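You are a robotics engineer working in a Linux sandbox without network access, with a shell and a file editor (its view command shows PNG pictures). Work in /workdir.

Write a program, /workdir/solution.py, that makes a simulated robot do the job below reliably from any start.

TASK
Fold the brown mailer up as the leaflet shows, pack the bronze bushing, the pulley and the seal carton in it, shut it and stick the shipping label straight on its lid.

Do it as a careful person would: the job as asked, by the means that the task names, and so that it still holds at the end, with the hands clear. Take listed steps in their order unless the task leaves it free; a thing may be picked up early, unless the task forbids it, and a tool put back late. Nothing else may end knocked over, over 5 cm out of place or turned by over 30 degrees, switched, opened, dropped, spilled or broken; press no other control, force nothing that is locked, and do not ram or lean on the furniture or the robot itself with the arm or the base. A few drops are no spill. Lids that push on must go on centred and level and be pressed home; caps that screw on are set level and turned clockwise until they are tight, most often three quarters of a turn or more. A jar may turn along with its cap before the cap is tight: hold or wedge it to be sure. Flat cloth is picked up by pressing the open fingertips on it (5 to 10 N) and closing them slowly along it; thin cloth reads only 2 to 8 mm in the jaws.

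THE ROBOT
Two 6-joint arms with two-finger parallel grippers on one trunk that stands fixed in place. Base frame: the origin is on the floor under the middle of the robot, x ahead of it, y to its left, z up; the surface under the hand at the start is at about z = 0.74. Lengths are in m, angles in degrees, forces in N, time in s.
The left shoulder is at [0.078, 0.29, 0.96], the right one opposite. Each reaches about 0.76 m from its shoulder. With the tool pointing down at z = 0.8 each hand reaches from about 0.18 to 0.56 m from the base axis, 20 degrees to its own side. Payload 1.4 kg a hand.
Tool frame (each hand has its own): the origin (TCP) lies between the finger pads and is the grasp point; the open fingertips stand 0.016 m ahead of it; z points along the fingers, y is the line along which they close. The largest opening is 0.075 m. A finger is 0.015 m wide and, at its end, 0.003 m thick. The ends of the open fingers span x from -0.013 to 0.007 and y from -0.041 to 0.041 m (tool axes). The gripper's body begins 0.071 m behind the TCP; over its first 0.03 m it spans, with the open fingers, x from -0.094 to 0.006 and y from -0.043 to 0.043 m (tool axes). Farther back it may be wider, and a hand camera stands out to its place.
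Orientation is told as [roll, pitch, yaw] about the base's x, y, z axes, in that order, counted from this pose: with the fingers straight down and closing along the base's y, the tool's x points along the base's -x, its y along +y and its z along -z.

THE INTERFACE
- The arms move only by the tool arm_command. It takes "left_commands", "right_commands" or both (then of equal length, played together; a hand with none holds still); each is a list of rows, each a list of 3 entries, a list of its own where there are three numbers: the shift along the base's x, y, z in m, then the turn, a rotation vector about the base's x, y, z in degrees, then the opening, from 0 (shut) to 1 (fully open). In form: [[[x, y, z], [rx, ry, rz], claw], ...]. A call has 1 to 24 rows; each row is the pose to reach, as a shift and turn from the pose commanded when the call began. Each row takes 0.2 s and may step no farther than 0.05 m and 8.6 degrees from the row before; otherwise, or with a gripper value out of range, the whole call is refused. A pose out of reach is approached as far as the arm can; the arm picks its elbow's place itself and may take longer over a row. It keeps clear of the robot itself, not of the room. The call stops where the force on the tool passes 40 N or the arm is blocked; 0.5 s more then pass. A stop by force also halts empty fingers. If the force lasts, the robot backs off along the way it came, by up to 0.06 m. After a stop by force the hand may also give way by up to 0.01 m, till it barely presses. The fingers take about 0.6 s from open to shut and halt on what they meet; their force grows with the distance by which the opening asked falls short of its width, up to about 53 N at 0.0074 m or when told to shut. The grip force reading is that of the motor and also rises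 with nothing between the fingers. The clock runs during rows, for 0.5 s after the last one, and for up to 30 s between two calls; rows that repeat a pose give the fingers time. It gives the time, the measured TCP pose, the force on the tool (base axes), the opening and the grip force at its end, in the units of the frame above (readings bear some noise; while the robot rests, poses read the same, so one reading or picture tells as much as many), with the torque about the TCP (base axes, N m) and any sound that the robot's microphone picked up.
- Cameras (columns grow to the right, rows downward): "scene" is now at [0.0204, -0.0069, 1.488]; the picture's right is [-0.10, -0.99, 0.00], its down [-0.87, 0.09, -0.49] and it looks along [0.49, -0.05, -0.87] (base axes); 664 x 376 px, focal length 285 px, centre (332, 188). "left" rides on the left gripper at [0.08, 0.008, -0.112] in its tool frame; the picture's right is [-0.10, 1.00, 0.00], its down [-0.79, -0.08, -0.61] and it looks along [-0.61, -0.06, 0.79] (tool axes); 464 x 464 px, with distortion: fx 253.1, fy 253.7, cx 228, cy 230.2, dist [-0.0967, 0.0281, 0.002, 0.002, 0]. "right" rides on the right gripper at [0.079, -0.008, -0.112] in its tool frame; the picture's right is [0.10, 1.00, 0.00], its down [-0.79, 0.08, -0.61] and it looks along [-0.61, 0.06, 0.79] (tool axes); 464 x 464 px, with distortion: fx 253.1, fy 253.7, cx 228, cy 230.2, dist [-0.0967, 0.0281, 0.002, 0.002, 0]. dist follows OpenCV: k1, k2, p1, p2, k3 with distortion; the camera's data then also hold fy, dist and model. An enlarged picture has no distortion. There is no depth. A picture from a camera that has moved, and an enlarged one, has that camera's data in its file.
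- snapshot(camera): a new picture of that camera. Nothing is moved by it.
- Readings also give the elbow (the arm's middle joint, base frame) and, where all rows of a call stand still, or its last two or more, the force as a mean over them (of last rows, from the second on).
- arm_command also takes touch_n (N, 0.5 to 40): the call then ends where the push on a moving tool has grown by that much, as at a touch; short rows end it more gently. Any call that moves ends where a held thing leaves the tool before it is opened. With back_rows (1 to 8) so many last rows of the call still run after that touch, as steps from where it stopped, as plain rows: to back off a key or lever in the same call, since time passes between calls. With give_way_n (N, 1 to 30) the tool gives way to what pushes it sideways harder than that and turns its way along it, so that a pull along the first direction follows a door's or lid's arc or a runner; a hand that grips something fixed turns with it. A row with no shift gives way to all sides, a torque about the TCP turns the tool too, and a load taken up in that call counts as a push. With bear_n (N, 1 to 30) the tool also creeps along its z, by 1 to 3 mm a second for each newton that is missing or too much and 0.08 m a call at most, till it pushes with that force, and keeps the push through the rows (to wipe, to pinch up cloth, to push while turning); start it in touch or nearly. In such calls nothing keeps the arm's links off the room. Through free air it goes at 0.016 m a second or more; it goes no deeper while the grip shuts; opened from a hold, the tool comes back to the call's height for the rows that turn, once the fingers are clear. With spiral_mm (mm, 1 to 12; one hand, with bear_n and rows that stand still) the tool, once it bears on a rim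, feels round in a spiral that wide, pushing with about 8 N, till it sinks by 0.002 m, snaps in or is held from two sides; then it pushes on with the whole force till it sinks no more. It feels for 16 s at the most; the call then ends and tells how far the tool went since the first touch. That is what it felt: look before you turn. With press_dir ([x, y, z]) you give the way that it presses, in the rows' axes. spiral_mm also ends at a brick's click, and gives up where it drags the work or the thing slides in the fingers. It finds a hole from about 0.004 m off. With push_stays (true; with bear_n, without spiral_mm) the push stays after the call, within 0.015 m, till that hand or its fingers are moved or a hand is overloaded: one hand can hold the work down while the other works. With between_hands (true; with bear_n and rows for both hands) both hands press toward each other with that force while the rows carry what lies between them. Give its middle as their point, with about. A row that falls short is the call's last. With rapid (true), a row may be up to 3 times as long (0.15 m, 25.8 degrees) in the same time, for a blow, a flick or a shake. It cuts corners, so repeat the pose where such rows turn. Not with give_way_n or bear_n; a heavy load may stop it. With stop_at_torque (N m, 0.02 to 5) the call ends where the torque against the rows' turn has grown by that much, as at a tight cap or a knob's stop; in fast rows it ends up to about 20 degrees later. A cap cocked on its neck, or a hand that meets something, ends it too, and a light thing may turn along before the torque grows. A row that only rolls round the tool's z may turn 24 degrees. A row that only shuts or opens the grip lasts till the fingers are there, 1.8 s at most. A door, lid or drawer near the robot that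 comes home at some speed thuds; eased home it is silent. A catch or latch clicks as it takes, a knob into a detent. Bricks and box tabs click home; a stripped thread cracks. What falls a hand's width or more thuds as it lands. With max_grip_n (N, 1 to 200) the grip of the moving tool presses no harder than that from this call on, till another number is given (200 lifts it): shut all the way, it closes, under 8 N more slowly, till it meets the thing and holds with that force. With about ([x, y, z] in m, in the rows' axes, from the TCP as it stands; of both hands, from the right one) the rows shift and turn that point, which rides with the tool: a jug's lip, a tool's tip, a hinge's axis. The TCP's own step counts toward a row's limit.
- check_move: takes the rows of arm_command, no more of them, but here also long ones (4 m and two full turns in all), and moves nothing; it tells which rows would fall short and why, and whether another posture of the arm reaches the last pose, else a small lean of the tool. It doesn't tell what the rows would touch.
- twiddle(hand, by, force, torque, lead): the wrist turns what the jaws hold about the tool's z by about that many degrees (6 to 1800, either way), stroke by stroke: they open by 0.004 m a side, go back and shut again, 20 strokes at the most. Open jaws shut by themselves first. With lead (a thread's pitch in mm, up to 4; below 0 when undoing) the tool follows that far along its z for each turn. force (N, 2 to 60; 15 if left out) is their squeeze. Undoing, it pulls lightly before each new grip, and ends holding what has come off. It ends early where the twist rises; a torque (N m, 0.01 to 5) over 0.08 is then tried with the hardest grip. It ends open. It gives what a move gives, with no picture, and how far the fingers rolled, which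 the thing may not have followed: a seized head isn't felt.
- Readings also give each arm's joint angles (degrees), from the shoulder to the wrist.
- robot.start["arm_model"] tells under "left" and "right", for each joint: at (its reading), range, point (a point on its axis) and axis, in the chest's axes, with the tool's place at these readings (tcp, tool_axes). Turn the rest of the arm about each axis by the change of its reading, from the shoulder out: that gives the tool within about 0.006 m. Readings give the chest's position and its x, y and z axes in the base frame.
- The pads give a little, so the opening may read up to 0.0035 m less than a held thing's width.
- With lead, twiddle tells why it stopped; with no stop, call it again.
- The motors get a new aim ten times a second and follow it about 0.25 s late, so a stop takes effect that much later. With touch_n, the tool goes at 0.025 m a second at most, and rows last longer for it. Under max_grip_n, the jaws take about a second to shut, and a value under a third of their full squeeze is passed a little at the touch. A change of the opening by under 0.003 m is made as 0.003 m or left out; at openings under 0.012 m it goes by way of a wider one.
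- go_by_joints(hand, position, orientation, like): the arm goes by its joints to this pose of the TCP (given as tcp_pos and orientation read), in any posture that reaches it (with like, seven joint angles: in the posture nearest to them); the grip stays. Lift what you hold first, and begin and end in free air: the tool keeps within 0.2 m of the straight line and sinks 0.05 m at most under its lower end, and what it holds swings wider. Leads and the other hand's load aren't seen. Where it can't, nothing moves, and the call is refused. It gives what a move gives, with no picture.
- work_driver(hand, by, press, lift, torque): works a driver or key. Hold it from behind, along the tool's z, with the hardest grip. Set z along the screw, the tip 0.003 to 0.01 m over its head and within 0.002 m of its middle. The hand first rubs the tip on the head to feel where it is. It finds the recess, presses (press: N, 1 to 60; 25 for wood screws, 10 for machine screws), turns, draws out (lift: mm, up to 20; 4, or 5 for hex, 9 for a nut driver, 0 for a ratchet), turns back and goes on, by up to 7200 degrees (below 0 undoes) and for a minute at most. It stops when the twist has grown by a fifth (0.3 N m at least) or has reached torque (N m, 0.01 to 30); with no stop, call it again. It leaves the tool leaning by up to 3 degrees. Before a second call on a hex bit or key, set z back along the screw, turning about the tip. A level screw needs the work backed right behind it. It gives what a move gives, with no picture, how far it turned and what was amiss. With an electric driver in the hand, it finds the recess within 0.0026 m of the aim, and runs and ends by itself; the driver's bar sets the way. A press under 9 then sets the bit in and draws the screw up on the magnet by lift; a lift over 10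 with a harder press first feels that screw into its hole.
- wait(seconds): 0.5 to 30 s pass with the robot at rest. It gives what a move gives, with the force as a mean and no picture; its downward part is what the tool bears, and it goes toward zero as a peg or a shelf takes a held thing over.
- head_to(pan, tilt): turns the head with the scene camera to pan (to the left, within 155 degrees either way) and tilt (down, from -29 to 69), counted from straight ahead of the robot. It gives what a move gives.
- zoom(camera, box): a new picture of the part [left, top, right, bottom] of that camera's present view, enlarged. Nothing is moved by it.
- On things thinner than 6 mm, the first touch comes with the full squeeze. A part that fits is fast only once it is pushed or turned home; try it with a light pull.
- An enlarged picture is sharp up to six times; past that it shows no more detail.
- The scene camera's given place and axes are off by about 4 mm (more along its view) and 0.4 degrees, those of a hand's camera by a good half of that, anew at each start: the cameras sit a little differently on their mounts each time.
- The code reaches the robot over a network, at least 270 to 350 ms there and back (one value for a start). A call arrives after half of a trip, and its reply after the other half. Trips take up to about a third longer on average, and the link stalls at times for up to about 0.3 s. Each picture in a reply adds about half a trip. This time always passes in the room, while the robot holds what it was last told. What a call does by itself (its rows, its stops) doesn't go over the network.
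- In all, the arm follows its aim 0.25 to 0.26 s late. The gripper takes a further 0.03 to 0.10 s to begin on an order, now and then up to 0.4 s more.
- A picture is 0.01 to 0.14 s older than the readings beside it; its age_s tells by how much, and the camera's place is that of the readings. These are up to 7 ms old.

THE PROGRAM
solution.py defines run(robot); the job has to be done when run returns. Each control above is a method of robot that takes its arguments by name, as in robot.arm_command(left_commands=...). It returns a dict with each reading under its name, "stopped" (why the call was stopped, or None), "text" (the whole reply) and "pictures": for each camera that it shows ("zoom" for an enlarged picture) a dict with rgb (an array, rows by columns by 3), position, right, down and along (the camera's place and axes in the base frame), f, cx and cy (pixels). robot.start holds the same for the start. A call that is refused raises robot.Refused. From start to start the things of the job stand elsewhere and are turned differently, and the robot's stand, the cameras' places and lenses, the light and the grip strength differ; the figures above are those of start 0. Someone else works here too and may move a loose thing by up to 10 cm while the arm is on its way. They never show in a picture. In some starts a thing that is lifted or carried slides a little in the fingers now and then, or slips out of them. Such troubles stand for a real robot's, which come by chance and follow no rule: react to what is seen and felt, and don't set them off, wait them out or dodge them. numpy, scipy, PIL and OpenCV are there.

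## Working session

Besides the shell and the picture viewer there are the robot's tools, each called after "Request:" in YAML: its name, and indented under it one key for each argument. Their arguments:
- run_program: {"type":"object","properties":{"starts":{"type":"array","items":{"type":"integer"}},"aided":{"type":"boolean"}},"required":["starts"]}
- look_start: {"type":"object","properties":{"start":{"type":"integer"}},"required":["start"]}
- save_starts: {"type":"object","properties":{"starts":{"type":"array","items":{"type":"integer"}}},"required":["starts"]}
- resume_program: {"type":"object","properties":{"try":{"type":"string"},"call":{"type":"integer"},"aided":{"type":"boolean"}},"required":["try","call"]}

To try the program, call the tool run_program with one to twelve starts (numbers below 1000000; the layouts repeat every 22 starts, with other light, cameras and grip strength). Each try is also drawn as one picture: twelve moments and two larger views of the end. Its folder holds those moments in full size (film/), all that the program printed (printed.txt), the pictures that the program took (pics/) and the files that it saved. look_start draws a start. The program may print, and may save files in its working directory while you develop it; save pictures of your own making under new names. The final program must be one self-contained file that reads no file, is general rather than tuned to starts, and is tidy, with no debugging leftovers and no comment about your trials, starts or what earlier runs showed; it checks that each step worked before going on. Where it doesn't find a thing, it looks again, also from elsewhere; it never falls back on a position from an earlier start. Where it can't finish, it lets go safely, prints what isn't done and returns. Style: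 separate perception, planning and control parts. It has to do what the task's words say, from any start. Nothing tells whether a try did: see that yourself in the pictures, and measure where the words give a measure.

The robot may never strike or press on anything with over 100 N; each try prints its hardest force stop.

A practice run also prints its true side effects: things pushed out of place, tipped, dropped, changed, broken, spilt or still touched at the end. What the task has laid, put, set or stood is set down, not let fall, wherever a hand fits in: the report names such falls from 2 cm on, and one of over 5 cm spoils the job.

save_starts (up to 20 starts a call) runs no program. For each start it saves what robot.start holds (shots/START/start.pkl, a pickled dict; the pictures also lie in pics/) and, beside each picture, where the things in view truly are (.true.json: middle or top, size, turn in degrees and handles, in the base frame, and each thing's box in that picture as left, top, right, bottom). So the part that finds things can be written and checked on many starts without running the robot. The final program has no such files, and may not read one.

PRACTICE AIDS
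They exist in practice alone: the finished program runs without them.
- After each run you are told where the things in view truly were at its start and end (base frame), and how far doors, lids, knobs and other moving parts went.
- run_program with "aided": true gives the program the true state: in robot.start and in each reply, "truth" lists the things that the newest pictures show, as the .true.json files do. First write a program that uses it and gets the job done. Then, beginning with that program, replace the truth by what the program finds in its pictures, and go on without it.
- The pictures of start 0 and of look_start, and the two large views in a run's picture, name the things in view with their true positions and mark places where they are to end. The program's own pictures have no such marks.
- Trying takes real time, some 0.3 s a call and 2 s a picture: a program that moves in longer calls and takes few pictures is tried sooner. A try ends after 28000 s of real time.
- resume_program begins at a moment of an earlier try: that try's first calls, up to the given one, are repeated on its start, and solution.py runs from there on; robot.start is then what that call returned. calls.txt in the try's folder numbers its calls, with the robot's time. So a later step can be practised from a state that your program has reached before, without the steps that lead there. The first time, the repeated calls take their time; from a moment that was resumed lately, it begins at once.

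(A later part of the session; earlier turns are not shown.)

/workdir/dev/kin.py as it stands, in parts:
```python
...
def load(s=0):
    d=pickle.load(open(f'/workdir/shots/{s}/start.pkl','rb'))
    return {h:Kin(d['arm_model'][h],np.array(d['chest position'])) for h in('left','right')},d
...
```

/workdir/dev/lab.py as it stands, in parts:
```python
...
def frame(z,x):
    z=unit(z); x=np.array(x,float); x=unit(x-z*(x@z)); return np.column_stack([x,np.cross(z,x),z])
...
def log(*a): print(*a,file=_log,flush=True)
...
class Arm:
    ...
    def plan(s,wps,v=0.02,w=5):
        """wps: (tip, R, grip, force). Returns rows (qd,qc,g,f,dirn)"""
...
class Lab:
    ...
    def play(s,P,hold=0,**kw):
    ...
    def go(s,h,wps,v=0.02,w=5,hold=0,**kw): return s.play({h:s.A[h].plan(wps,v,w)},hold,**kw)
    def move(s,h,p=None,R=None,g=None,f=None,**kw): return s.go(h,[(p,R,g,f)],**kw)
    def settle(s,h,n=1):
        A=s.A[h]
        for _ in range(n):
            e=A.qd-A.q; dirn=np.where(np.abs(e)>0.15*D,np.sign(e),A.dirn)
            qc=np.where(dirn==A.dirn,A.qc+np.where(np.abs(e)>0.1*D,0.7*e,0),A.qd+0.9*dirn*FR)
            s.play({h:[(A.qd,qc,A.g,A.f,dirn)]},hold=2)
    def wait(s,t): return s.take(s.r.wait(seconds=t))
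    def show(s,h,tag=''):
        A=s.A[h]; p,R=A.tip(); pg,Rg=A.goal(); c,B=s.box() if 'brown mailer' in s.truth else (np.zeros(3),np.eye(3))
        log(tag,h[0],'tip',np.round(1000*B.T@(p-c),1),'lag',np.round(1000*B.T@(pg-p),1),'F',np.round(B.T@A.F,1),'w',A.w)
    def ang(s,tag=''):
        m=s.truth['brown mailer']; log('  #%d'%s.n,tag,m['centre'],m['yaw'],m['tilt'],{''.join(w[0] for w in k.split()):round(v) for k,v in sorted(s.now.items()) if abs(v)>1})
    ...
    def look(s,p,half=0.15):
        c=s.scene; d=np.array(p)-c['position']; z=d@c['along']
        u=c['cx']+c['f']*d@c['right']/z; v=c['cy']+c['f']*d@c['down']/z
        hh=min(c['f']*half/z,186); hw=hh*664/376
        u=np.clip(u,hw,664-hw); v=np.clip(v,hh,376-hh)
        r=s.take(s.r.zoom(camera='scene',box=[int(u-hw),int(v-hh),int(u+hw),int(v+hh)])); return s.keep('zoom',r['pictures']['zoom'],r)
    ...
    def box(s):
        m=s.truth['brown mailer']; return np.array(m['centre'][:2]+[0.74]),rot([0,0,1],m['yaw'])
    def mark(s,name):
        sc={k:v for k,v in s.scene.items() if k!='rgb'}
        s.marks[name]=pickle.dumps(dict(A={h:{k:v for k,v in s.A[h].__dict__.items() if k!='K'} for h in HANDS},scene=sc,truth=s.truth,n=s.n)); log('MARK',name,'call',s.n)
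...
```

View /workdir/tmp/a.png

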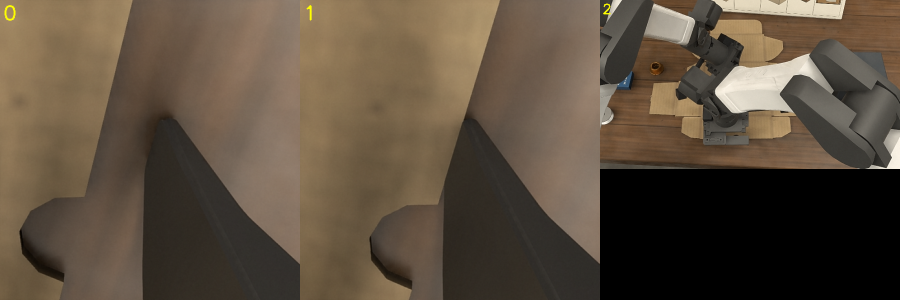

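```bash
cd /workdir && ls && ls dev && cat dev/lab.py
```

```text
dev
pics
runs
shots
solution.py
start0
tmp
cal.py
cal2.py
e1.py
e2.py
e3.py
e4.py
gview.py
kin.py
lab.py
mk.py
mk.sh
model.py
mont.py
out.sh
rect.py
import numpy as np, time, pickle, cv2
from scipy.spatial.transform import Rotation as Rot
np.set_printoptions(suppress=True,precision=4,linewidth=220)
R0=np.diag([-1.,1,-1]); D=np.pi/180; HANDS=('left','right')
def rpy(r,p,y): return Rot.from_euler('xyz',[r,p,y],degrees=True).as_matrix()@R0
def rv(v): return cv2.Rodrigues(np.asarray(v,float))[0]
def lg(R): return Rot.from_matrix(R).as_rotvec()
def unit(v): v=np.array(v,float); return v/np.linalg.norm(v)
def rot(axis,deg): return rv(unit(axis)*deg*D)
def frame(z,x):
    z=unit(z); x=np.array(x,float); x=unit(x-z*(x@z)); return np.column_stack([x,np.cross(z,x),z])
_log=open('log.txt','w')
def log(*a): print(*a,file=_log,flush=True)
TIP=np.array([0,0,0.016])
KP=np.array([80,80,80,10,10,10.]); FR=np.array([0.25,1.1,0.7,0.3,0.3,0.3])*D; LAG=np.array([0,0,0,0.3,0.3,0.3])
class Kin:
    def __init__(s,h):
        y=0.3 if h=='left' else -0.3; m=1 if h=='right' else -1
        s.at=np.radians([0,0,90,90,90,0]); s.rng=np.radians([[-148,173],[-88,118],[2,175],[-88,88],[2,178],[-118,118]])
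        s.pt=np.array([[.06,y,.919],[.08,y,.96],[.08,y,1.224],[.325,y,1.284],[.3645,y,1.21],[.325,y,1.1747]])
        s.ax=np.array([[0,0,m],[0,1,0],[0,1,0],[0,1,0],[-m,0,0],[0,0,-m]],float)
        s.tcp=np.array([.281,y,1.0436]); s.R=R0
    def fk(s,q,full=False):
        R=np.eye(3);t=np.zeros(3);P=[];A=[]
        for i in range(6):
            P.append(R@s.pt[i]+t);A.append(R@s.ax[i])
            Ri=rv(s.ax[i]*(q[i]-s.at[i])); t=R@(s.pt[i]-Ri@s.pt[i])+t; R=R@Ri
        p=R@s.tcp+t
        if full: return p,R@s.R,np.array(P),np.array(A)
        return p,R@s.R
    def ik(s,p,R,q0,it=60):
        q=q0.copy()
        for _ in range(it):
            pp,RR,P,A=s.fk(q,True)
            e=np.r_[p-pp,0.2*lg(R@RR.T)]
            if np.linalg.norm(e)<2e-5: break
            J=np.vstack([np.cross(A,pp-P).T,0.2*A.T])
            dq=J.T@np.linalg.solve(J@J.T+2e-5*np.eye(6),e)
            dq*=min(1,0.3/np.abs(dq).max())
            q=np.clip(q+dq,s.rng[:,0]+D,s.rng[:,1]-D)
        return q,np.linalg.norm(e)
class Arm:
    def __init__(s,h,r):
        s.h=h; s.K=Kin(h); s.off=np.zeros(6); s.read(r); s.resync(); s.g=min(1,r[h+'_gripper_width']/0.075)
    def read(s,r): s.q=np.array(r[s.h+'_joint angles'])[[0,1,3,4,5,6]]*D; s.F=np.array(r[s.h+'_contact_force']); s.Tq=np.array(r[s.h+'_ft_torque']); s.w=r[s.h+'_gripper_width']
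    def resync(s): s.qc=s.q.copy(); s.qd=s.q.copy(); s.dirn=np.zeros(6); s.f=np.zeros(3); s.trim=np.zeros(6)
    def tip(s,q=None):
        p,R=s.K.fk((s.q if q is None else q)+s.off); return p+R@TIP,R
    def goal(s): return s.tip(s.qd)
    def plan(s,wps,v=0.02,w=5):
        """wps: (tip, R, grip, force). Returns rows (qd,qc,g,f,dirn)"""
        rows=[]; p0,Ra=s.goal(); g0=s.g; f0=s.f; qd=s.qd; dirn=s.dirn
        for p,R,g,f in wps:
            p=p0 if p is None else np.array(p,float); R=Ra if R is None else R; g=g0 if g is None else g; f=np.zeros(3) if f is None else np.array(f,float); dr=lg(R@Ra.T)
            n=max(1,int(np.ceil(max(np.linalg.norm(p-p0)/v,np.linalg.norm(dr)/(w*D),np.linalg.norm(f-f0)/3)-1e-6)))
            for k in range(1,n+1):
                a=k/n; pp=p0+(p-p0)*a; RR=rv(dr*a)@Ra; ff=f0+(f-f0)*a
                q,e=s.K.ik(pp-RR@TIP,RR,qd+s.off)
                if e>1e-3: raise ValueError(f'{s.h} cannot reach {pp} {np.round(q/D)} {e}')
                _,_,P,A=s.K.fk(q,True); q=q-s.off
                dirn=np.clip(dirn+(q-qd)/(0.25*D),-1,1)
                rows.append((q,q+dirn*FR+np.cross(A,pp-P)@ff/KP+s.trim,g,ff,dirn)); qd=q
            p0,Ra,g0,f0=p,R,g,f
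        return rows
class Lab:
    def __init__(s,robot):
        s.r=robot; s.rec=[]; s.truth={}; s.n=0
        s.A={h:Arm(h,robot.start) for h in HANDS}; s.scene=robot.start.get('pictures',{}).get('scene'); s.take(robot.start); s.n=0; s.marks={}
    def take(s,r):
        s.n+=1
        if 'left_tcp_pos' in r:
            s.last=r
            for a in s.A.values(): a.read(r)
        for t in r.get('truth',[]) or []: s.truth[t['name'].replace('brown mailer ','')]=t
        s.now={t['name'].replace('brown mailer ',''):t['now'] for t in r.get('truth',[]) or [] if 'now' in t}
        return r
    def play(s,P,hold=0,**kw):
        n=max(len(v) for v in P.values())+hold
        for h in P: P[h]=P[h]+[P[h][-1]]*(n-len(P[h]))
        for i in range(0,n,24):
            a={}
            for h,v in P.items():
                A=s.A[h]; p0,Ra=A.K.fk(A.qc); a[h+'_commands']=[]
                for row in v[i:i+24]:
                    p,R=A.K.fk(row[1]); a[h+'_commands'].append([(p-p0).tolist(),(lg(R@Ra.T)/D).tolist(),float(row[2])])
            r=s.take(s.r.arm_command(**a,**kw))
            for h,v in P.items():
                A=s.A[h]; A.qd,A.qc,A.g,A.f,A.dirn=v[min(i+23,n-1)]
            ex={k:v for k,v in r.items() if not any(k.startswith(x) for x in('left_','right_','chest','head','truth','pict','text','time','left joints','right joints')) and v is not None}
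            if ex: log('   EXTRA',ex)
            if r['stopped'] or any('reach' in k for k in r):
                for h in P: s.A[h].resync()
                raise RuntimeError('stopped')
        return r
    def go(s,h,wps,v=0.02,w=5,hold=0,**kw): return s.play({h:s.A[h].plan(wps,v,w)},hold,**kw)
    def move(s,h,p=None,R=None,g=None,f=None,**kw): return s.go(h,[(p,R,g,f)],**kw)
    def settle(s,h,n=1):
        A=s.A[h]
        for _ in range(n):
            e=A.qd-A.q; dirn=np.where(np.abs(e)>0.15*D,np.sign(e),A.dirn)
            qc=np.where(dirn==A.dirn,A.qc+np.where(np.abs(e)>0.1*D,0.7*e,0),A.qd+0.9*dirn*FR)
            s.play({h:[(A.qd,qc,A.g,A.f,dirn)]},hold=2)
    def wait(s,t): return s.take(s.r.wait(seconds=t))
    def show(s,h,tag=''):
        A=s.A[h]; p,R=A.tip(); pg,Rg=A.goal(); c,B=s.box() if 'brown mailer' in s.truth else (np.zeros(3),np.eye(3))
        log(tag,h[0],'tip',np.round(1000*B.T@(p-c),1),'lag',np.round(1000*B.T@(pg-p),1),'F',np.round(B.T@A.F,1),'w',A.w)
    def ang(s,tag=''):
        m=s.truth['brown mailer']; log('  #%d'%s.n,tag,m['centre'],m['yaw'],m['tilt'],{''.join(w[0] for w in k.split()):round(v) for k,v in sorted(s.now.items()) if abs(v)>1})
    def keep(s,cam,pic,r): s.rec.append(dict(cam=cam,pic=pic,off={h:s.A[h].off for h in HANDS},read={k:v for k,v in s.last.items() if k not in('pictures','text','truth')},truth=r.get('truth'))); return pic
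    def snap(s,cam):
        r=s.take(s.r.snapshot(camera=cam)); pic=r['pictures'][cam]
        if cam=='scene': s.scene=pic
        return s.keep(cam,pic,r)
    def look(s,p,half=0.15):
        c=s.scene; d=np.array(p)-c['position']; z=d@c['along']
        u=c['cx']+c['f']*d@c['right']/z; v=c['cy']+c['f']*d@c['down']/z
        hh=min(c['f']*half/z,186); hw=hh*664/376
        u=np.clip(u,hw,664-hw); v=np.clip(v,hh,376-hh)
        r=s.take(s.r.zoom(camera='scene',box=[int(u-hw),int(v-hh),int(u+hw),int(v+hh)])); return s.keep('zoom',r['pictures']['zoom'],r)
    def hz(s,h,pt,half=40):
        c=np.array([0.08,0.008*(1 if h=='left' else -1),-0.112]); m=1 if h=='left' else -1
        d=np.array(pt)-c; z=d@[-0.61,-0.06*m,0.79]; u=228+253*d@[-0.1*m,1,0]/z; v=230+253*d@[-0.79,-0.08*m,-0.61]/z
        r=s.take(s.r.zoom(camera=h,box=[int(u-half),int(v-half),int(u+half),int(v+half)])); return s.keep('hz'+h,r['pictures']['zoom'],r)
    def box(s):
        m=s.truth['brown mailer']; return np.array(m['centre'][:2]+[0.74]),rot([0,0,1],m['yaw'])
    def mark(s,name):
        sc={k:v for k,v in s.scene.items() if k!='rgb'}
        s.marks[name]=pickle.dumps(dict(A={h:{k:v for k,v in s.A[h].__dict__.items() if k!='K'} for h in HANDS},scene=sc,truth=s.truth,n=s.n)); log('MARK',name,'call',s.n)
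    def restore(s,blob):
        d=pickle.loads(blob); s.scene=d['scene']; s.truth=d['truth']; s.n=d['n']
        for h in HANDS: s.A[h].__dict__.update(d['A'][h])
    def save(s): pickle.dump(s.rec,open('rec.pkl','wb')); pickle.dump(s.marks,open('marks.pkl','wb'))
def run(robot):
    if 'left_tcp_pos' not in robot.start: robot.start.update(pickle.load(open('/workdir/shots/0/start.pkl','rb')))
    L=Lab(robot)
    if 'RESUME' in globals(): L.restore(RESUME)
    try: exp(L)
    except Exception:
        import traceback; log(traceback.format_exc()); L.look([0.42,0,0.78],0.22)
    finally: L.save()
```

```bash
cd /workdir && cat dev/model.py && cat dev/e4.py && cat dev/mk.py && cat dev/out.sh && cat dev/mont.py
```

```text
import numpy as np, cv2
from scipy.spatial.transform import Rotation as Rot
T=0.0028
def _m(pts,sx=1,sy=1): return np.array(pts,float)*[sx*1e-3,sy*1e-3]
def panels():
    P={}
    def add(n,parent,pivot,axis,pts): P[n]=dict(parent=parent,pivot=np.array([pivot[0]*1e-3,pivot[1]*1e-3,T/2]),axis=np.array(axis,float),poly=pts)
    add('bottom',None,(0,0),(1,0,0),_m([(-93.2,-51.7),(93.2,-51.7),(93.2,51.7),(-93.2,51.7)]))
    add('front wall','bottom',(0,-51.7),(-1,0,0),_m([(-91.2,-51.7),(-91.2,-114.6),(-11,-114.6),(-8,-107),(0,-104),(8,-107),(11,-114.6),(91.2,-114.6),(91.2,-51.7)]))
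    add('back wall','bottom',(0,51.7),(1,0,0),_m([(-91.2,51.7),(91.2,51.7),(91.2,114.6),(-91.2,114.6)]))
    add('lid','back wall',(0,114.6),(1,0,0),_m([(-83.3,114.6),(83.3,114.6),(83.3,215.3),(-83.3,215.3)]))
    add('tuck flap','lid',(0,214.2),(1,0,0),_m([(-78,214.2),(78,214.2),(78,249),(75,260),(67,268.5),(56,271.8),(-56,271.8),(-67,268.5),(-75,260),(-78,249)]))
    for side,s in(('left',-1),('right',1)):
        ax=(0,-s,0)
        ear=[(90,55),(134.5,55),(138.3,59),(138.3,97),(114,111.3),(90,113.3)]
        add(side+' front ear','front wall',(s*90,0),ax,_m(ear,s,-1))
        add(side+' back ear','back wall',(s*90,0),ax,_m(ear,s,1))
        add(side+' outer wall','bottom',(s*93.2,0),ax,_m([(93.2,-51.7),(99,-53.3),(157.7,-53.3),(157.7,53.3),(99,53.3),(93.2,51.7)],s))
        add(side+' wall top',side+' outer wall',(s*156.3,0),ax,_m([(156.3,-49.2),(163,-49.2),(163,49.2),(156.3,49.2)],s))
        add(side+' inner wall',side+' wall top',(s*163,0),ax,_m([(163,-49.2),(225.6,-46.2),(225.6,46.2),(163,49.2)],s))
        add(side+' lid wing','lid',(s*82,0),ax,_m([(82,117.7),(94,119.5),(107,127),(120.5,138.7),(136.7,159.5),(136.7,189.5),(82,208.6)],s))
    return P
PAN=panels()
def frames(ang):
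    F={}
    for n,p in PAN.items():
        if p['parent'] is None: F[n]=(np.eye(3),np.zeros(3)); continue
        Rp,tp=F[p['parent']]; R=Rot.from_rotvec(p['axis']*np.radians(ang.get(n,0))).as_matrix()
        F[n]=(Rp@R,Rp@(p['pivot']-R@p['pivot'])+tp)
    return F
def proj(c,P):
    d=P-c['position']; z=d@c['along']; x=d@c['right']/z; y=d@c['down']/z
    if 'dist' in c:
        k1,k2,p1,p2,k3=c['dist']; r2=np.minimum(x*x+y*y,2.5); g=1+k1*r2+k2*r2*r2
        x,y=x*g+2*p1*x*y+p2*(r2+2*x*x),y*g+p1*(r2+2*y*y)+2*p2*x*y
    return np.stack([c['cx']+c['f']*x,c['cy']+c.get('fy',c['f'])*y],-1)
def outline(step=0.004):
    pts=[];nrm=[]
    def inside(q): return any(cv2.pointPolygonTest((p['poly']*1000).astype(np.float32),(float(q[0]*1000),float(q[1]*1000)),False)>=0 for p in PAN.values())
    for p in PAN.values():
        V=p['poly']; sg=np.sign(cv2.contourArea(V.astype(np.float32),True))
        for a,b in zip(V,np.roll(V,-1,0)):
            l=np.linalg.norm(b-a); n=sg*np.array([(b-a)[1],-(b-a)[0]])/l
            k=max(1,int(l/step))
            for t in (np.arange(k)+.5)/k:
                q=a+t*(b-a)
                if not inside(q+n*0.001) and not inside(q+n*0.006): pts.append(q);nrm.append(n)
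    return np.array(pts),np.array(nrm)
def exp(L):
    L.A['left'].off=np.array([1.43,-2.34,3.33,-4.03,0.98,-1.51])*D; L.A['right'].off=np.array([0.17,-0.3,0.73,-0.77,1.03,-2.03])*D
    c,B=L.box(); W=lambda x,y,z:c+B@[x/1e3,y/1e3,z/1e3]; V=lambda *v:B@np.array(v,float)
    Rr=lambda a:frame(V(0,np.sin(a*D),-np.cos(a*D)),V(1,0,0))
    a=10; R=Rr(a); o=R[:,1]*0.0375*np.sign(R[:,1]@V(0,1,0)); o[2]+=0.003*np.sin(a*D); X=30
    L.play({'left':L.A['left'].plan([(W(X-20,40,60),frame(V(0.9,0,-1),V(0,-1,0))@rot([0,0,1],45),0,None),(W(X-10,40,12),None,0,None)]),'right':L.A['right'].plan([(W(X,-122,60)+o,R,1,None)])},hold=2)
    L.go('left',[(W(X-10,40,-1),None,0,None),(W(X-10,40,1),None,0,[0,0,-22])],v=0.005,hold=2); L.show('left'); L.mark('a')
    h='right'; hz=lambda:L.hz(h,[0,-0.0375*np.sign(R[:,1]@V(0,1,0)),0.016],45)
    L.move(h,W(X,-120,8)+o,hold=2); L.settle(h); L.move(h,W(X,-120,-1)+o,v=0.004,hold=2); L.show(h); hz()
    L.move(h,W(X,-115,-1)+o,f=V(0,10,-4),v=0.003,hold=2); L.show(h); hz(); L.ang(); L.mark('s')
    for t,f in((5,10),(10,9),(20,8),(35,8),(50,7)):
        L.move(h,W(X,-51.7-63*np.cos(t*D),63*np.sin(t*D))+o,f=V(0,f*np.cos(t*D),-f*np.sin(t*D)),v=0.004,hold=1); L.show(h,t); hz(); L.ang()
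    L.mark('b')
    L.move(h,W(X,-125,50)+o,hold=1); L.look(W(0,-40,30),0.1); L.ang('free')
import sys,glob,pickle
s=open('/workdir/dev/lab.py').read()+open(sys.argv[1]).read()
if len(sys.argv)>2:
    d=glob.glob('/workdir/runs/%s_*'%sys.argv[2])[0]; b=pickle.load(open(d+'/marks.pkl','rb'))[sys.argv[3]]
    s+='\nRESUME='+repr(b)+'\n'; print(d.split('/')[-1],'call',pickle.loads(b)['n'])
open('/workdir/solution.py','w').write(s)
#!/bin/bash
d=$(ls -d /workdir/runs/* | sort -t/ -k4 -n | tail -1); sed 's/  */ /g' $d/log.txt | cut -c1-${W:-260}; [ -n "$1" ] && python3 /workdir/dev/mont.py "$@"; date
import sys,pickle,cv2,numpy as np,glob
def lastrun(): return sorted(glob.glob('/workdir/runs/*'),key=lambda s:int(s.split('/')[-1].split('_')[0]))[-1]
def mont(ims,cols=2,w=664,out='/workdir/tmp/a.png'):
    ims=[cv2.resize(i,(w,int(i.shape[0]*w/i.shape[1])),interpolation=cv2.INTER_AREA) if i.shape[1]>w else i for i in ims]
    rows=[]
    for k in range(0,len(ims),cols):
        r=ims[k:k+cols]; H=max(i.shape[0] for i in r)
        r=np.hstack([np.pad(i,((0,H-i.shape[0]),(0,0),(0,0))) for i in r]); rows.append(r)
    W=max(r.shape[1] for r in rows)
    cv2.imwrite(out,np.vstack([np.pad(r,((0,0),(0,W-r.shape[1]),(0,0))) for r in rows]))
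if __name__=='__main__':
    a=sys.argv[1:]; cols=int(a[0]); w=int(a[1]); run=lastrun()
    if len(a)>3: run=glob.glob('/workdir/runs/%s_*'%a[3])[0]
    fs=sorted(f for f in glob.glob(run+'/pics/*.png') if not f.split('/')[-1].startswith('000'))
    idx=eval('list(np.r_[%s])'%a[2]) if len(a)>2 and a[2]!='all' else range(len(fs))
    ims=[]
    for i in idx:
        if i>=len(fs): continue
        im=cv2.imread(fs[i]); cv2.putText(im,str(i),(5,30),0,1,(0,255,255),2); ims.append(im)
    print(run,len(fs)); mont(ims,cols,w)
```

View /workdir/start0/pics/000_scene.png

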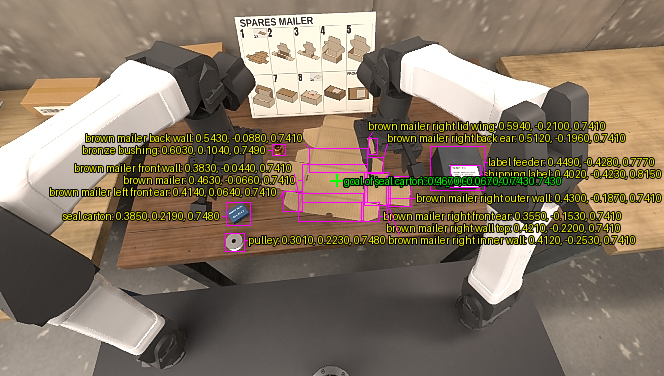

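```bash
cd /workdir && cat dev/cal2.py && cat dev/cal.py && ls runs && python3 - <<'E'
import json,glob
d=json.load(open(glob.glob('shots/8/pics/*scene.true.json')[0]))
for t in (d if isinstance(d,list) else d.get('things',d)): print(t)
E
nproc; free -g; python3 -c "import mujoco" ; pip list 2>/dev/null | head -50
```

```text
import sys;sys.path.insert(0,'/workdir/dev')
from kin import *
np.set_printoptions(suppress=True,precision=2,linewidth=200)
out=pickle.load(open('/workdir/tmp/cal_%s.pkl'%sys.argv[1],'rb')); K,_=load(0)
def sk(v): return np.array([[0,-v[2],v[1]],[v[2],0,-v[0]],[-v[1],v[0],0]])
for h in('left','right'):
  o=[x for x in out if x[0]==h and x[6]<0.5]
  if not o: continue
  for use in ('j','jc','jcg','jcgb'):
    A=[];b=[]
    for _,q,p,R,x,n,e in o:
        pp,RR,P,Ax=K[h].fk(np.radians(q),True)
        J=np.vstack([Ax.T,np.cross(Ax,pp-P).T]); cols=[J]
        if 'c' in use:
            cam=np.array([0.08,0,-0.112]); cols.append(np.vstack([R,-sk(-R@cam)@R])*0.3); cols.append(np.vstack([0*R,R])*0.15)
        if 'g' in use:
            ms=[(1,(P[1]+P[2])/2,1.3),(2,(P[2]+P[3])/2,1.0),(3,P[4],0.45),(4,P[5],0.35),(5,pp-0.09*RR[:,2]-0.04*RR[:,0],0.7)]
            tau=np.array([sum(Ax[j]@np.cross(c-P[j],[0,0,-9.81*m]) for i,c,m in ms if i>=j) for j in range(6)])
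            cols.append((J*tau)[:,1:5]*0.3)
        if 'b' in use: cols.append(np.eye(6)[:,2:5]*0.2)
        W=np.array([0.2]*3+[1]*3)[:,None]
        A.append(W*np.hstack(cols)); b.append(W[:,0]*x)
    A=np.vstack(A);b=np.concatenate(b); s=np.linalg.solve(A.T@A+(0.0007/0.02)**2*np.eye(A.shape[1]),A.T@b); r=(b-A@s).reshape(-1,6)
    print(h,use,np.degrees(s),'res deg',np.degrees(r[:,:3].std(0)/0.2),'mm',1000*r[:,3:].std(0))
import sys;sys.path.insert(0,'/workdir/dev')
from model import *
from kin import *
from scipy.optimize import minimize,least_squares
from scipy.ndimage import map_coordinates
np.set_printoptions(suppress=True,precision=2,linewidth=200)
pts,nrm=outline()
def moved(c,x,piv):
    R=Rot.from_rotvec(x[:3]).as_matrix(); d=dict(c)
    for k in('right','down','along'): d[k]=R@c[k]
    d['position']=R@(c['position']-piv)+piv+x[3:]; return d
def fit(pic,c0,B,piv):
    W=lambda q,z=T:np.c_[q,np.full(len(q),z)]@B.T+c0
    rgb=pic['rgb'].astype(np.float32); L=np.log(rgb[...,1]+5); sat=(rgb[...,0]-rgb[...,2])/(rgb[...,0]+5)
    ok=(cv2.GaussianBlur(sat,(0,0),1)>0.2); ok=cv2.erode(ok.astype(np.uint8),np.ones((3,3)))>0
    th=np.log(cv2.threshold(pic['rgb'][...,1][ok],0,255,cv2.THRESH_OTSU)[0]+5)
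    C=np.where(ok,np.clip((L-th)/0.15,-1,1),0).astype(np.float32)
    x=np.zeros(6); sc=np.r_[[0.01]*3,[0.003]*3]
    for sg,off in((10,.015),(5,.008),(2,.004)):
        G=cv2.GaussianBlur(C,(0,0),sg)
        def cost(y):
            c=moved(pic,y*sc,piv); a=proj(c,W(pts-nrm*off)); b=proj(c,W(pts+nrm*off))
            return -np.mean(map_coordinates(G,a.T[::-1],order=1)-map_coordinates(G,b.T[::-1],order=1))+1e-4*(y@y)
        x=minimize(cost,x/sc,method='BFGS',options=dict(eps=0.05,maxiter=40)).x*sc
    for rng in(5,3,2):
        c=moved(pic,x,piv); u=proj(c,W(pts)); tg=proj(c,W(pts+nrm[:,::-1]*[1e-3,-1e-3]))-u; n=tg[:,::-1]*[1,-1]; n/=np.linalg.norm(n,axis=1)[:,None]
        n*=np.sign(((proj(c,W(pts+nrm*1e-3))-u)*n).sum(1))[:,None]
        s=np.arange(-rng-2,rng+2.01,.25); Q=u[:,None]+n[:,None]*s[None,:,None]
        pr=map_coordinates(rgb[...,1],[Q[...,1],Q[...,0]],order=1); okk=map_coordinates(ok.astype(float),[Q[...,1],Q[...,0]],order=1).min(1)>.9
        g=pr[:,:-6]-pr[:,6:]; k=g.argmax(1); good=okk&(g.max(1)>0.15*pr.max(1)); tgt=u+n*s[3:-3][k][:,None]
        f=lambda y:np.r_[((proj(moved(pic,y*sc,piv),W(pts[good]))-tgt[good])*n[good]).sum(1),0.02*y]
        r=least_squares(f,x/sc,loss='soft_l1',f_scale=0.5); x=r.x*sc
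    return x,good.sum(),np.median(np.abs(r.fun)),proj(moved(pic,x,piv),W(pts))
if __name__=='__main__':
    import glob,mont
    rec=pickle.load(open(glob.glob('/workdir/runs/%s_*'%sys.argv[1])[0]+'/rec.pkl','rb')); ims=[];out=[]
    for r in rec:
        h=r['cam']
        if h not in('left','right'): continue
        m=[t for t in r['truth'] if t['name']=='brown mailer']
        if not m: continue
        m=m[0]; c0=np.array(m['centre'][:2]+[0.74]); B=Rot.from_euler('z',m['yaw'],degrees=True).as_matrix()
        p=np.array(r['read'][h+'_tcp_pos']); R=rpy(*r['read'][h+'_orientation'])
        x,n,e,uv=fit(r['pic'],c0,B,p); q=np.array(r['read'][h+'_joint angles'])[[0,1,3,4,5,6]]
        print(h,np.round(q),'rot',np.degrees(x[:3]),'tool',np.degrees(R.T@x[:3]),'dp',x[3:]*1000,n,round(e,2))
        out.append((h,q,p,R,x,n,e))
        im=r['pic']['rgb'][:,:,::-1].copy()
        for u in uv: cv2.circle(im,tuple(np.round(u).astype(int).tolist()),1,(0,255,0),-1)
        ims.append(im)
    mont.mont(ims[:8],4,330); pickle.dump(out,open('/workdir/tmp/cal_%s.pkl'%sys.argv[1],'wb'))
003_start5
004_start0
005_start0
006_start8
007_start8
008_start8
009_start8
010_start8
011_start8
012_start8
013_start8
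014_start8
{'name': 'brown mailer', 'centre': [0.4, 0.042, 0.741], 'size': [0.186, 0.103, 0.003], 'yaw': -87.0, 'tilt': 0, 'foot_top_z': [0.74, 0.743], 'box': [291, 179, 360, 213]}
{'name': 'bronze bushing', 'centre': [0.482, 0.263, 0.749], 'size': [0.039, 0.039, 0.018], 'yaw': 91.0, 'tilt': 0, 'foot_top_z': [0.74, 0.758], 'box': [245, 160, 259, 173]}
{'name': 'brown mailer inside', 'top': [0.404, 0.042, 0.743], 'size': [0.142, 0.076], 'yaw': -87.0}
{'name': 'pulley', 'centre': [0.33, 0.369, 0.748], 'size': [0.042, 0.042, 0.017], 'yaw': -67.0, 'tilt': 0, 'foot_top_z': [0.74, 0.757], 'box': [191, 203, 210, 220]}
{'name': 'seal carton', 'centre': [0.436, 0.342, 0.748], 'size': [0.05, 0.04, 0.017], 'yaw': 1.0, 'tilt': 0, 'foot_top_z': [0.74, 0.757], 'box': [210, 168, 221, 187]}
{'name': 'shipping label', 'centre': [0.414, -0.281, 0.815], 'size': [0.076, 0.07, 0.0], 'yaw': -88.0, 'tilt': 0, 'foot_top_z': [0.815, 0.816], 'box': [435, 172, 470, 196]}
{'name': 'brown mailer left inner wall', 'centre': [0.388, 0.235, 0.741], 'handles': [[0.387, 0.258, 0.741]], 'moves': 'turns', 'axis': [1.0, 0.06, 0.0], 'pivot': [0.39, 0.204, 0.741], 'now': -0.0, 'shut_open': [90.0, 0.0], 'box': [242, 180, 268, 212]}
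{'name': 'brown mailer left wall top', 'centre': [0.39, 0.201, 0.741], 'moves': 'turns', 'axis': [1.0, 0.06, 0.0], 'pivot': [0.391, 0.198, 0.741], 'now': -0.0, 'shut_open': [90.0, 0.0], 'box': [265, 180, 270, 212]}
{'name': 'brown mailer left front ear', 'centre': [0.312, 0.149, 0.741], 'handles': [[0.315, 0.166, 0.741]], 'moves': 'turns', 'axis': [1.0, 0.06, 0.0], 'pivot': [0.311, 0.126, 0.741], 'now': -0.0, 'shut_open': [90.0, 0.0], 'box': [273, 214, 292, 235]}
{'name': 'brown mailer left outer wall', 'centre': [0.392, 0.166, 0.741], 'moves': 'turns', 'axis': [1.0, 0.06, 0.0], 'pivot': [0.394, 0.135, 0.741], 'now': -0.0, 'shut_open': [90.0, 0.0], 'box': [267, 179, 293, 214]}
{'name': 'brown mailer right front ear', 'centre': [0.325, -0.076, 0.741], 'handles': [[0.33, -0.092, 0.741]], 'moves': 'turns', 'axis': [-1.0, -0.06, 0.0], 'pivot': [0.322, -0.053, 0.741], 'now': -0.0, 'shut_open': [90.0, 0.0], 'box': [359, 214, 378, 234]}
{'name': 'brown mailer front wall', 'centre': [0.317, 0.037, 0.741], 'moves': 'turns', 'axis': [-0.06, 1.0, 0.0], 'pivot': [0.348, 0.039, 0.741], 'now': 0.0, 'shut_open': [90.0, 0.0], 'box': [290, 212, 361, 235]}
{'name': 'brown mailer right outer wall', 'centre': [0.407, -0.083, 0.741], 'moves': 'turns', 'axis': [-1.0, -0.06, 0.0], 'pivot': [0.405, -0.052, 0.741], 'now': -0.0, 'shut_open': [90.0, 0.0], 'box': [359, 179, 384, 213]}
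{'name': 'brown mailer left back ear', 'centre': [0.475, 0.159, 0.741], 'handles': [[0.47, 0.175, 0.741]], 'moves': 'turns', 'axis': [1.0, 0.06, 0.0], 'pivot': [0.478, 0.136, 0.741], 'now': 0.0, 'shut_open': [90.0, 0.0], 'box': [278, 161, 295, 179]}
{'name': 'brown mailer right wall top', 'centre': [0.409, -0.118, 0.741], 'moves': 'turns', 'axis': [-1.0, -0.06, 0.0], 'pivot': [0.409, -0.114, 0.741], 'now': -0.0, 'shut_open': [90.0, 0.0], 'box': [381, 185, 386, 211]}
{'name': 'brown mailer right inner wall', 'centre': [0.411, -0.152, 0.741], 'handles': [[0.413, -0.175, 0.741]], 'moves': 'turns', 'axis': [-1.0, -0.06, 0.0], 'pivot': [0.409, -0.121, 0.741], 'now': -0.0, 'shut_open': [90.0, 0.0], 'box': [384, 185, 409, 211]}
2
               total        used        free      shared  buff/cache   available
Mem:               3           0           3           0           0           3
Swap:              0           0           0
```

```bash
cd /workdir && python3 -c "import mujoco; print(mujoco.__version__)" 2>&1; python3 -c "import sys; print(sys.version)"; python3 - <<'E'
import pkgutil
print(sorted(m.name for m in pkgutil.iter_modules() if 'site-packages' in str(getattr(m.module_finder,'path','')) or 'dist-packages' in str(getattr(m.module_finder,'path',''))))
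E
ls tmp; ls runs/004_start0/pics | head -20; which gcc cc
```

```text
3.10.0
3.13.15 (main, Aug  5 2026, 12:25:43) [GCC 15.3.0]
['OpenGL', 'PIL', 'absl', 'etils', 'fsspec', 'glfw', 'importlib_resources', 'mujoco', 'numpy', 'scipy', 'typing_extensions', 'zipp']
a.png
cal_007.pkl
cal_008.pkl
cal_x.pkl
m0.png
m12.png
m18.png
m6.png
rect.png
000_left.json
000_left.png
000_right.json
000_right.png
000_scene.json
000_scene.png
001_zoom.json
001_zoom.png
002_zoom.json
002_zoom.png
003_zoom.json
003_zoom.png
004_zoom.json
004_zoom.png
005_zoom.json
005_zoom.png
006_zoom.json
006_zoom.png
007_zoom.json
007_zoom.pngwhich: no gcc in (/usr/local/sbin:/usr/local/bin:/usr/sbin:/usr/bin:/sbin:/bin)
which: no cc in (/usr/local/sbin:/usr/local/bin:/usr/sbin:/usr/bin:/sbin:/bin)
```

```bash
cd /workdir && python3 dev/mont.py 2 664 0:8 004
```

```text
/workdir/runs/004_start0 8
```

View /workdir/tmp/a.png

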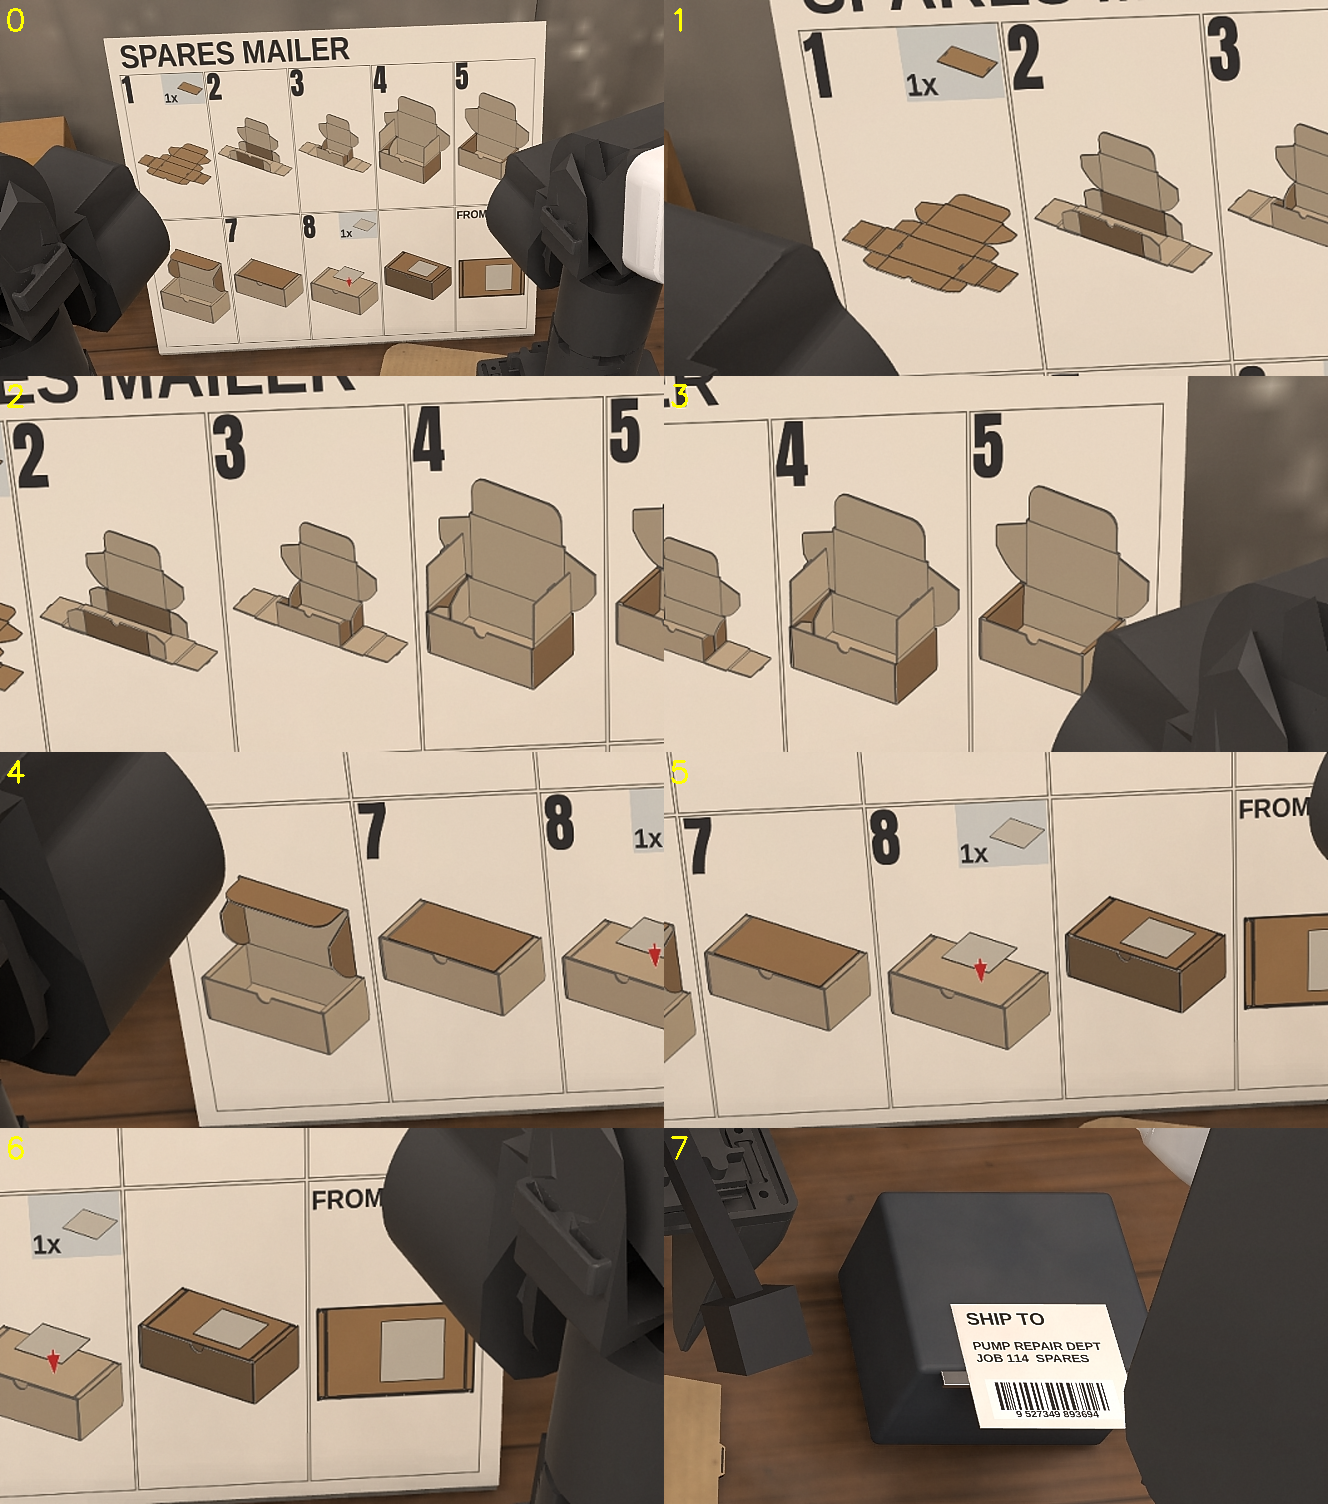

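```bash
cd /workdir && cat > dev/e5.py <<'E'
def exp(L):
    L.A['left'].off=np.array([1.43,-2.34,3.33,-4.03,0.98,-1.51])*D; L.A['right'].off=np.array([0.17,-0.3,0.73,-0.77,1.03,-2.03])*D
    c,B=L.box(); W=lambda x,y,z:c+B@[x/1e3,y/1e3,z/1e3]; V=lambda *v:B@np.array(v,float)
    # a>0: top of the hand leans toward +Y
    Rr=lambda a:frame(V(0,-np.sin(a*D),-np.cos(a*D)),V(1,0,0))
    h='right'; X=40
    def at(Y,Z,a,w):   # inner fingertip at (Y,Z)
        R=Rr(a); y=R[:,1]*np.sign(R[:,1]@V(0,1,0)); return W(X,Y,Z)-y*w/2,R
    L.play({'left':L.A['left'].plan([(np.array([0.3,0.3,0.98]),None,0,None)],v=0.04),'right':L.A['right'].plan([(*at(-45,40,-2,0.075),1,None)])},hold=2)
    sg=np.sign(Rr(0)[:,1]@V(0,1,0))
    hz=lambda:L.hz(h,[0,0,0.016],85)
    L.move(h,*at(-45,10,-2,0.075),hold=2); L.settle(h); L.show(h); hz()
    L.go(h,[(*at(-45,0,-2,0.075),None,None),(*at(-45,2,-2,0.075),None,[0,0,-15])],v=0.004,hold=2); L.show(h); hz(); L.ang(); L.mark('a')
    L.move(h,g=0.6,f=[0,0,-15],hold=6,max_grip_n=8); L.show(h); hz(); L.ang(); log(L.last[h+'_gripper_force'])
    w=L.A[h].w
    for a in (5,12,20,30,40,50):
        L.move(h,*at(-47.5,2,a,w),f=[0,0,-15],v=0.004,w=3,hold=2); L.show(h,a); hz(); L.ang()
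    L.mark('b')
    L.move(h,g=1,f=[0,0,-15],hold=3); L.ang('open'); hz()
    L.move(h,at(-47.5,2,50,w)[0]+[0,0,0.06],hold=1); L.look(W(0,-40,30),0.1); L.ang('free')
    for t in (1,3,10,30): L.wait(t); L.ang(t)
E
python3 dev/mk.py dev/e5.py
```

```text
(no output)
```

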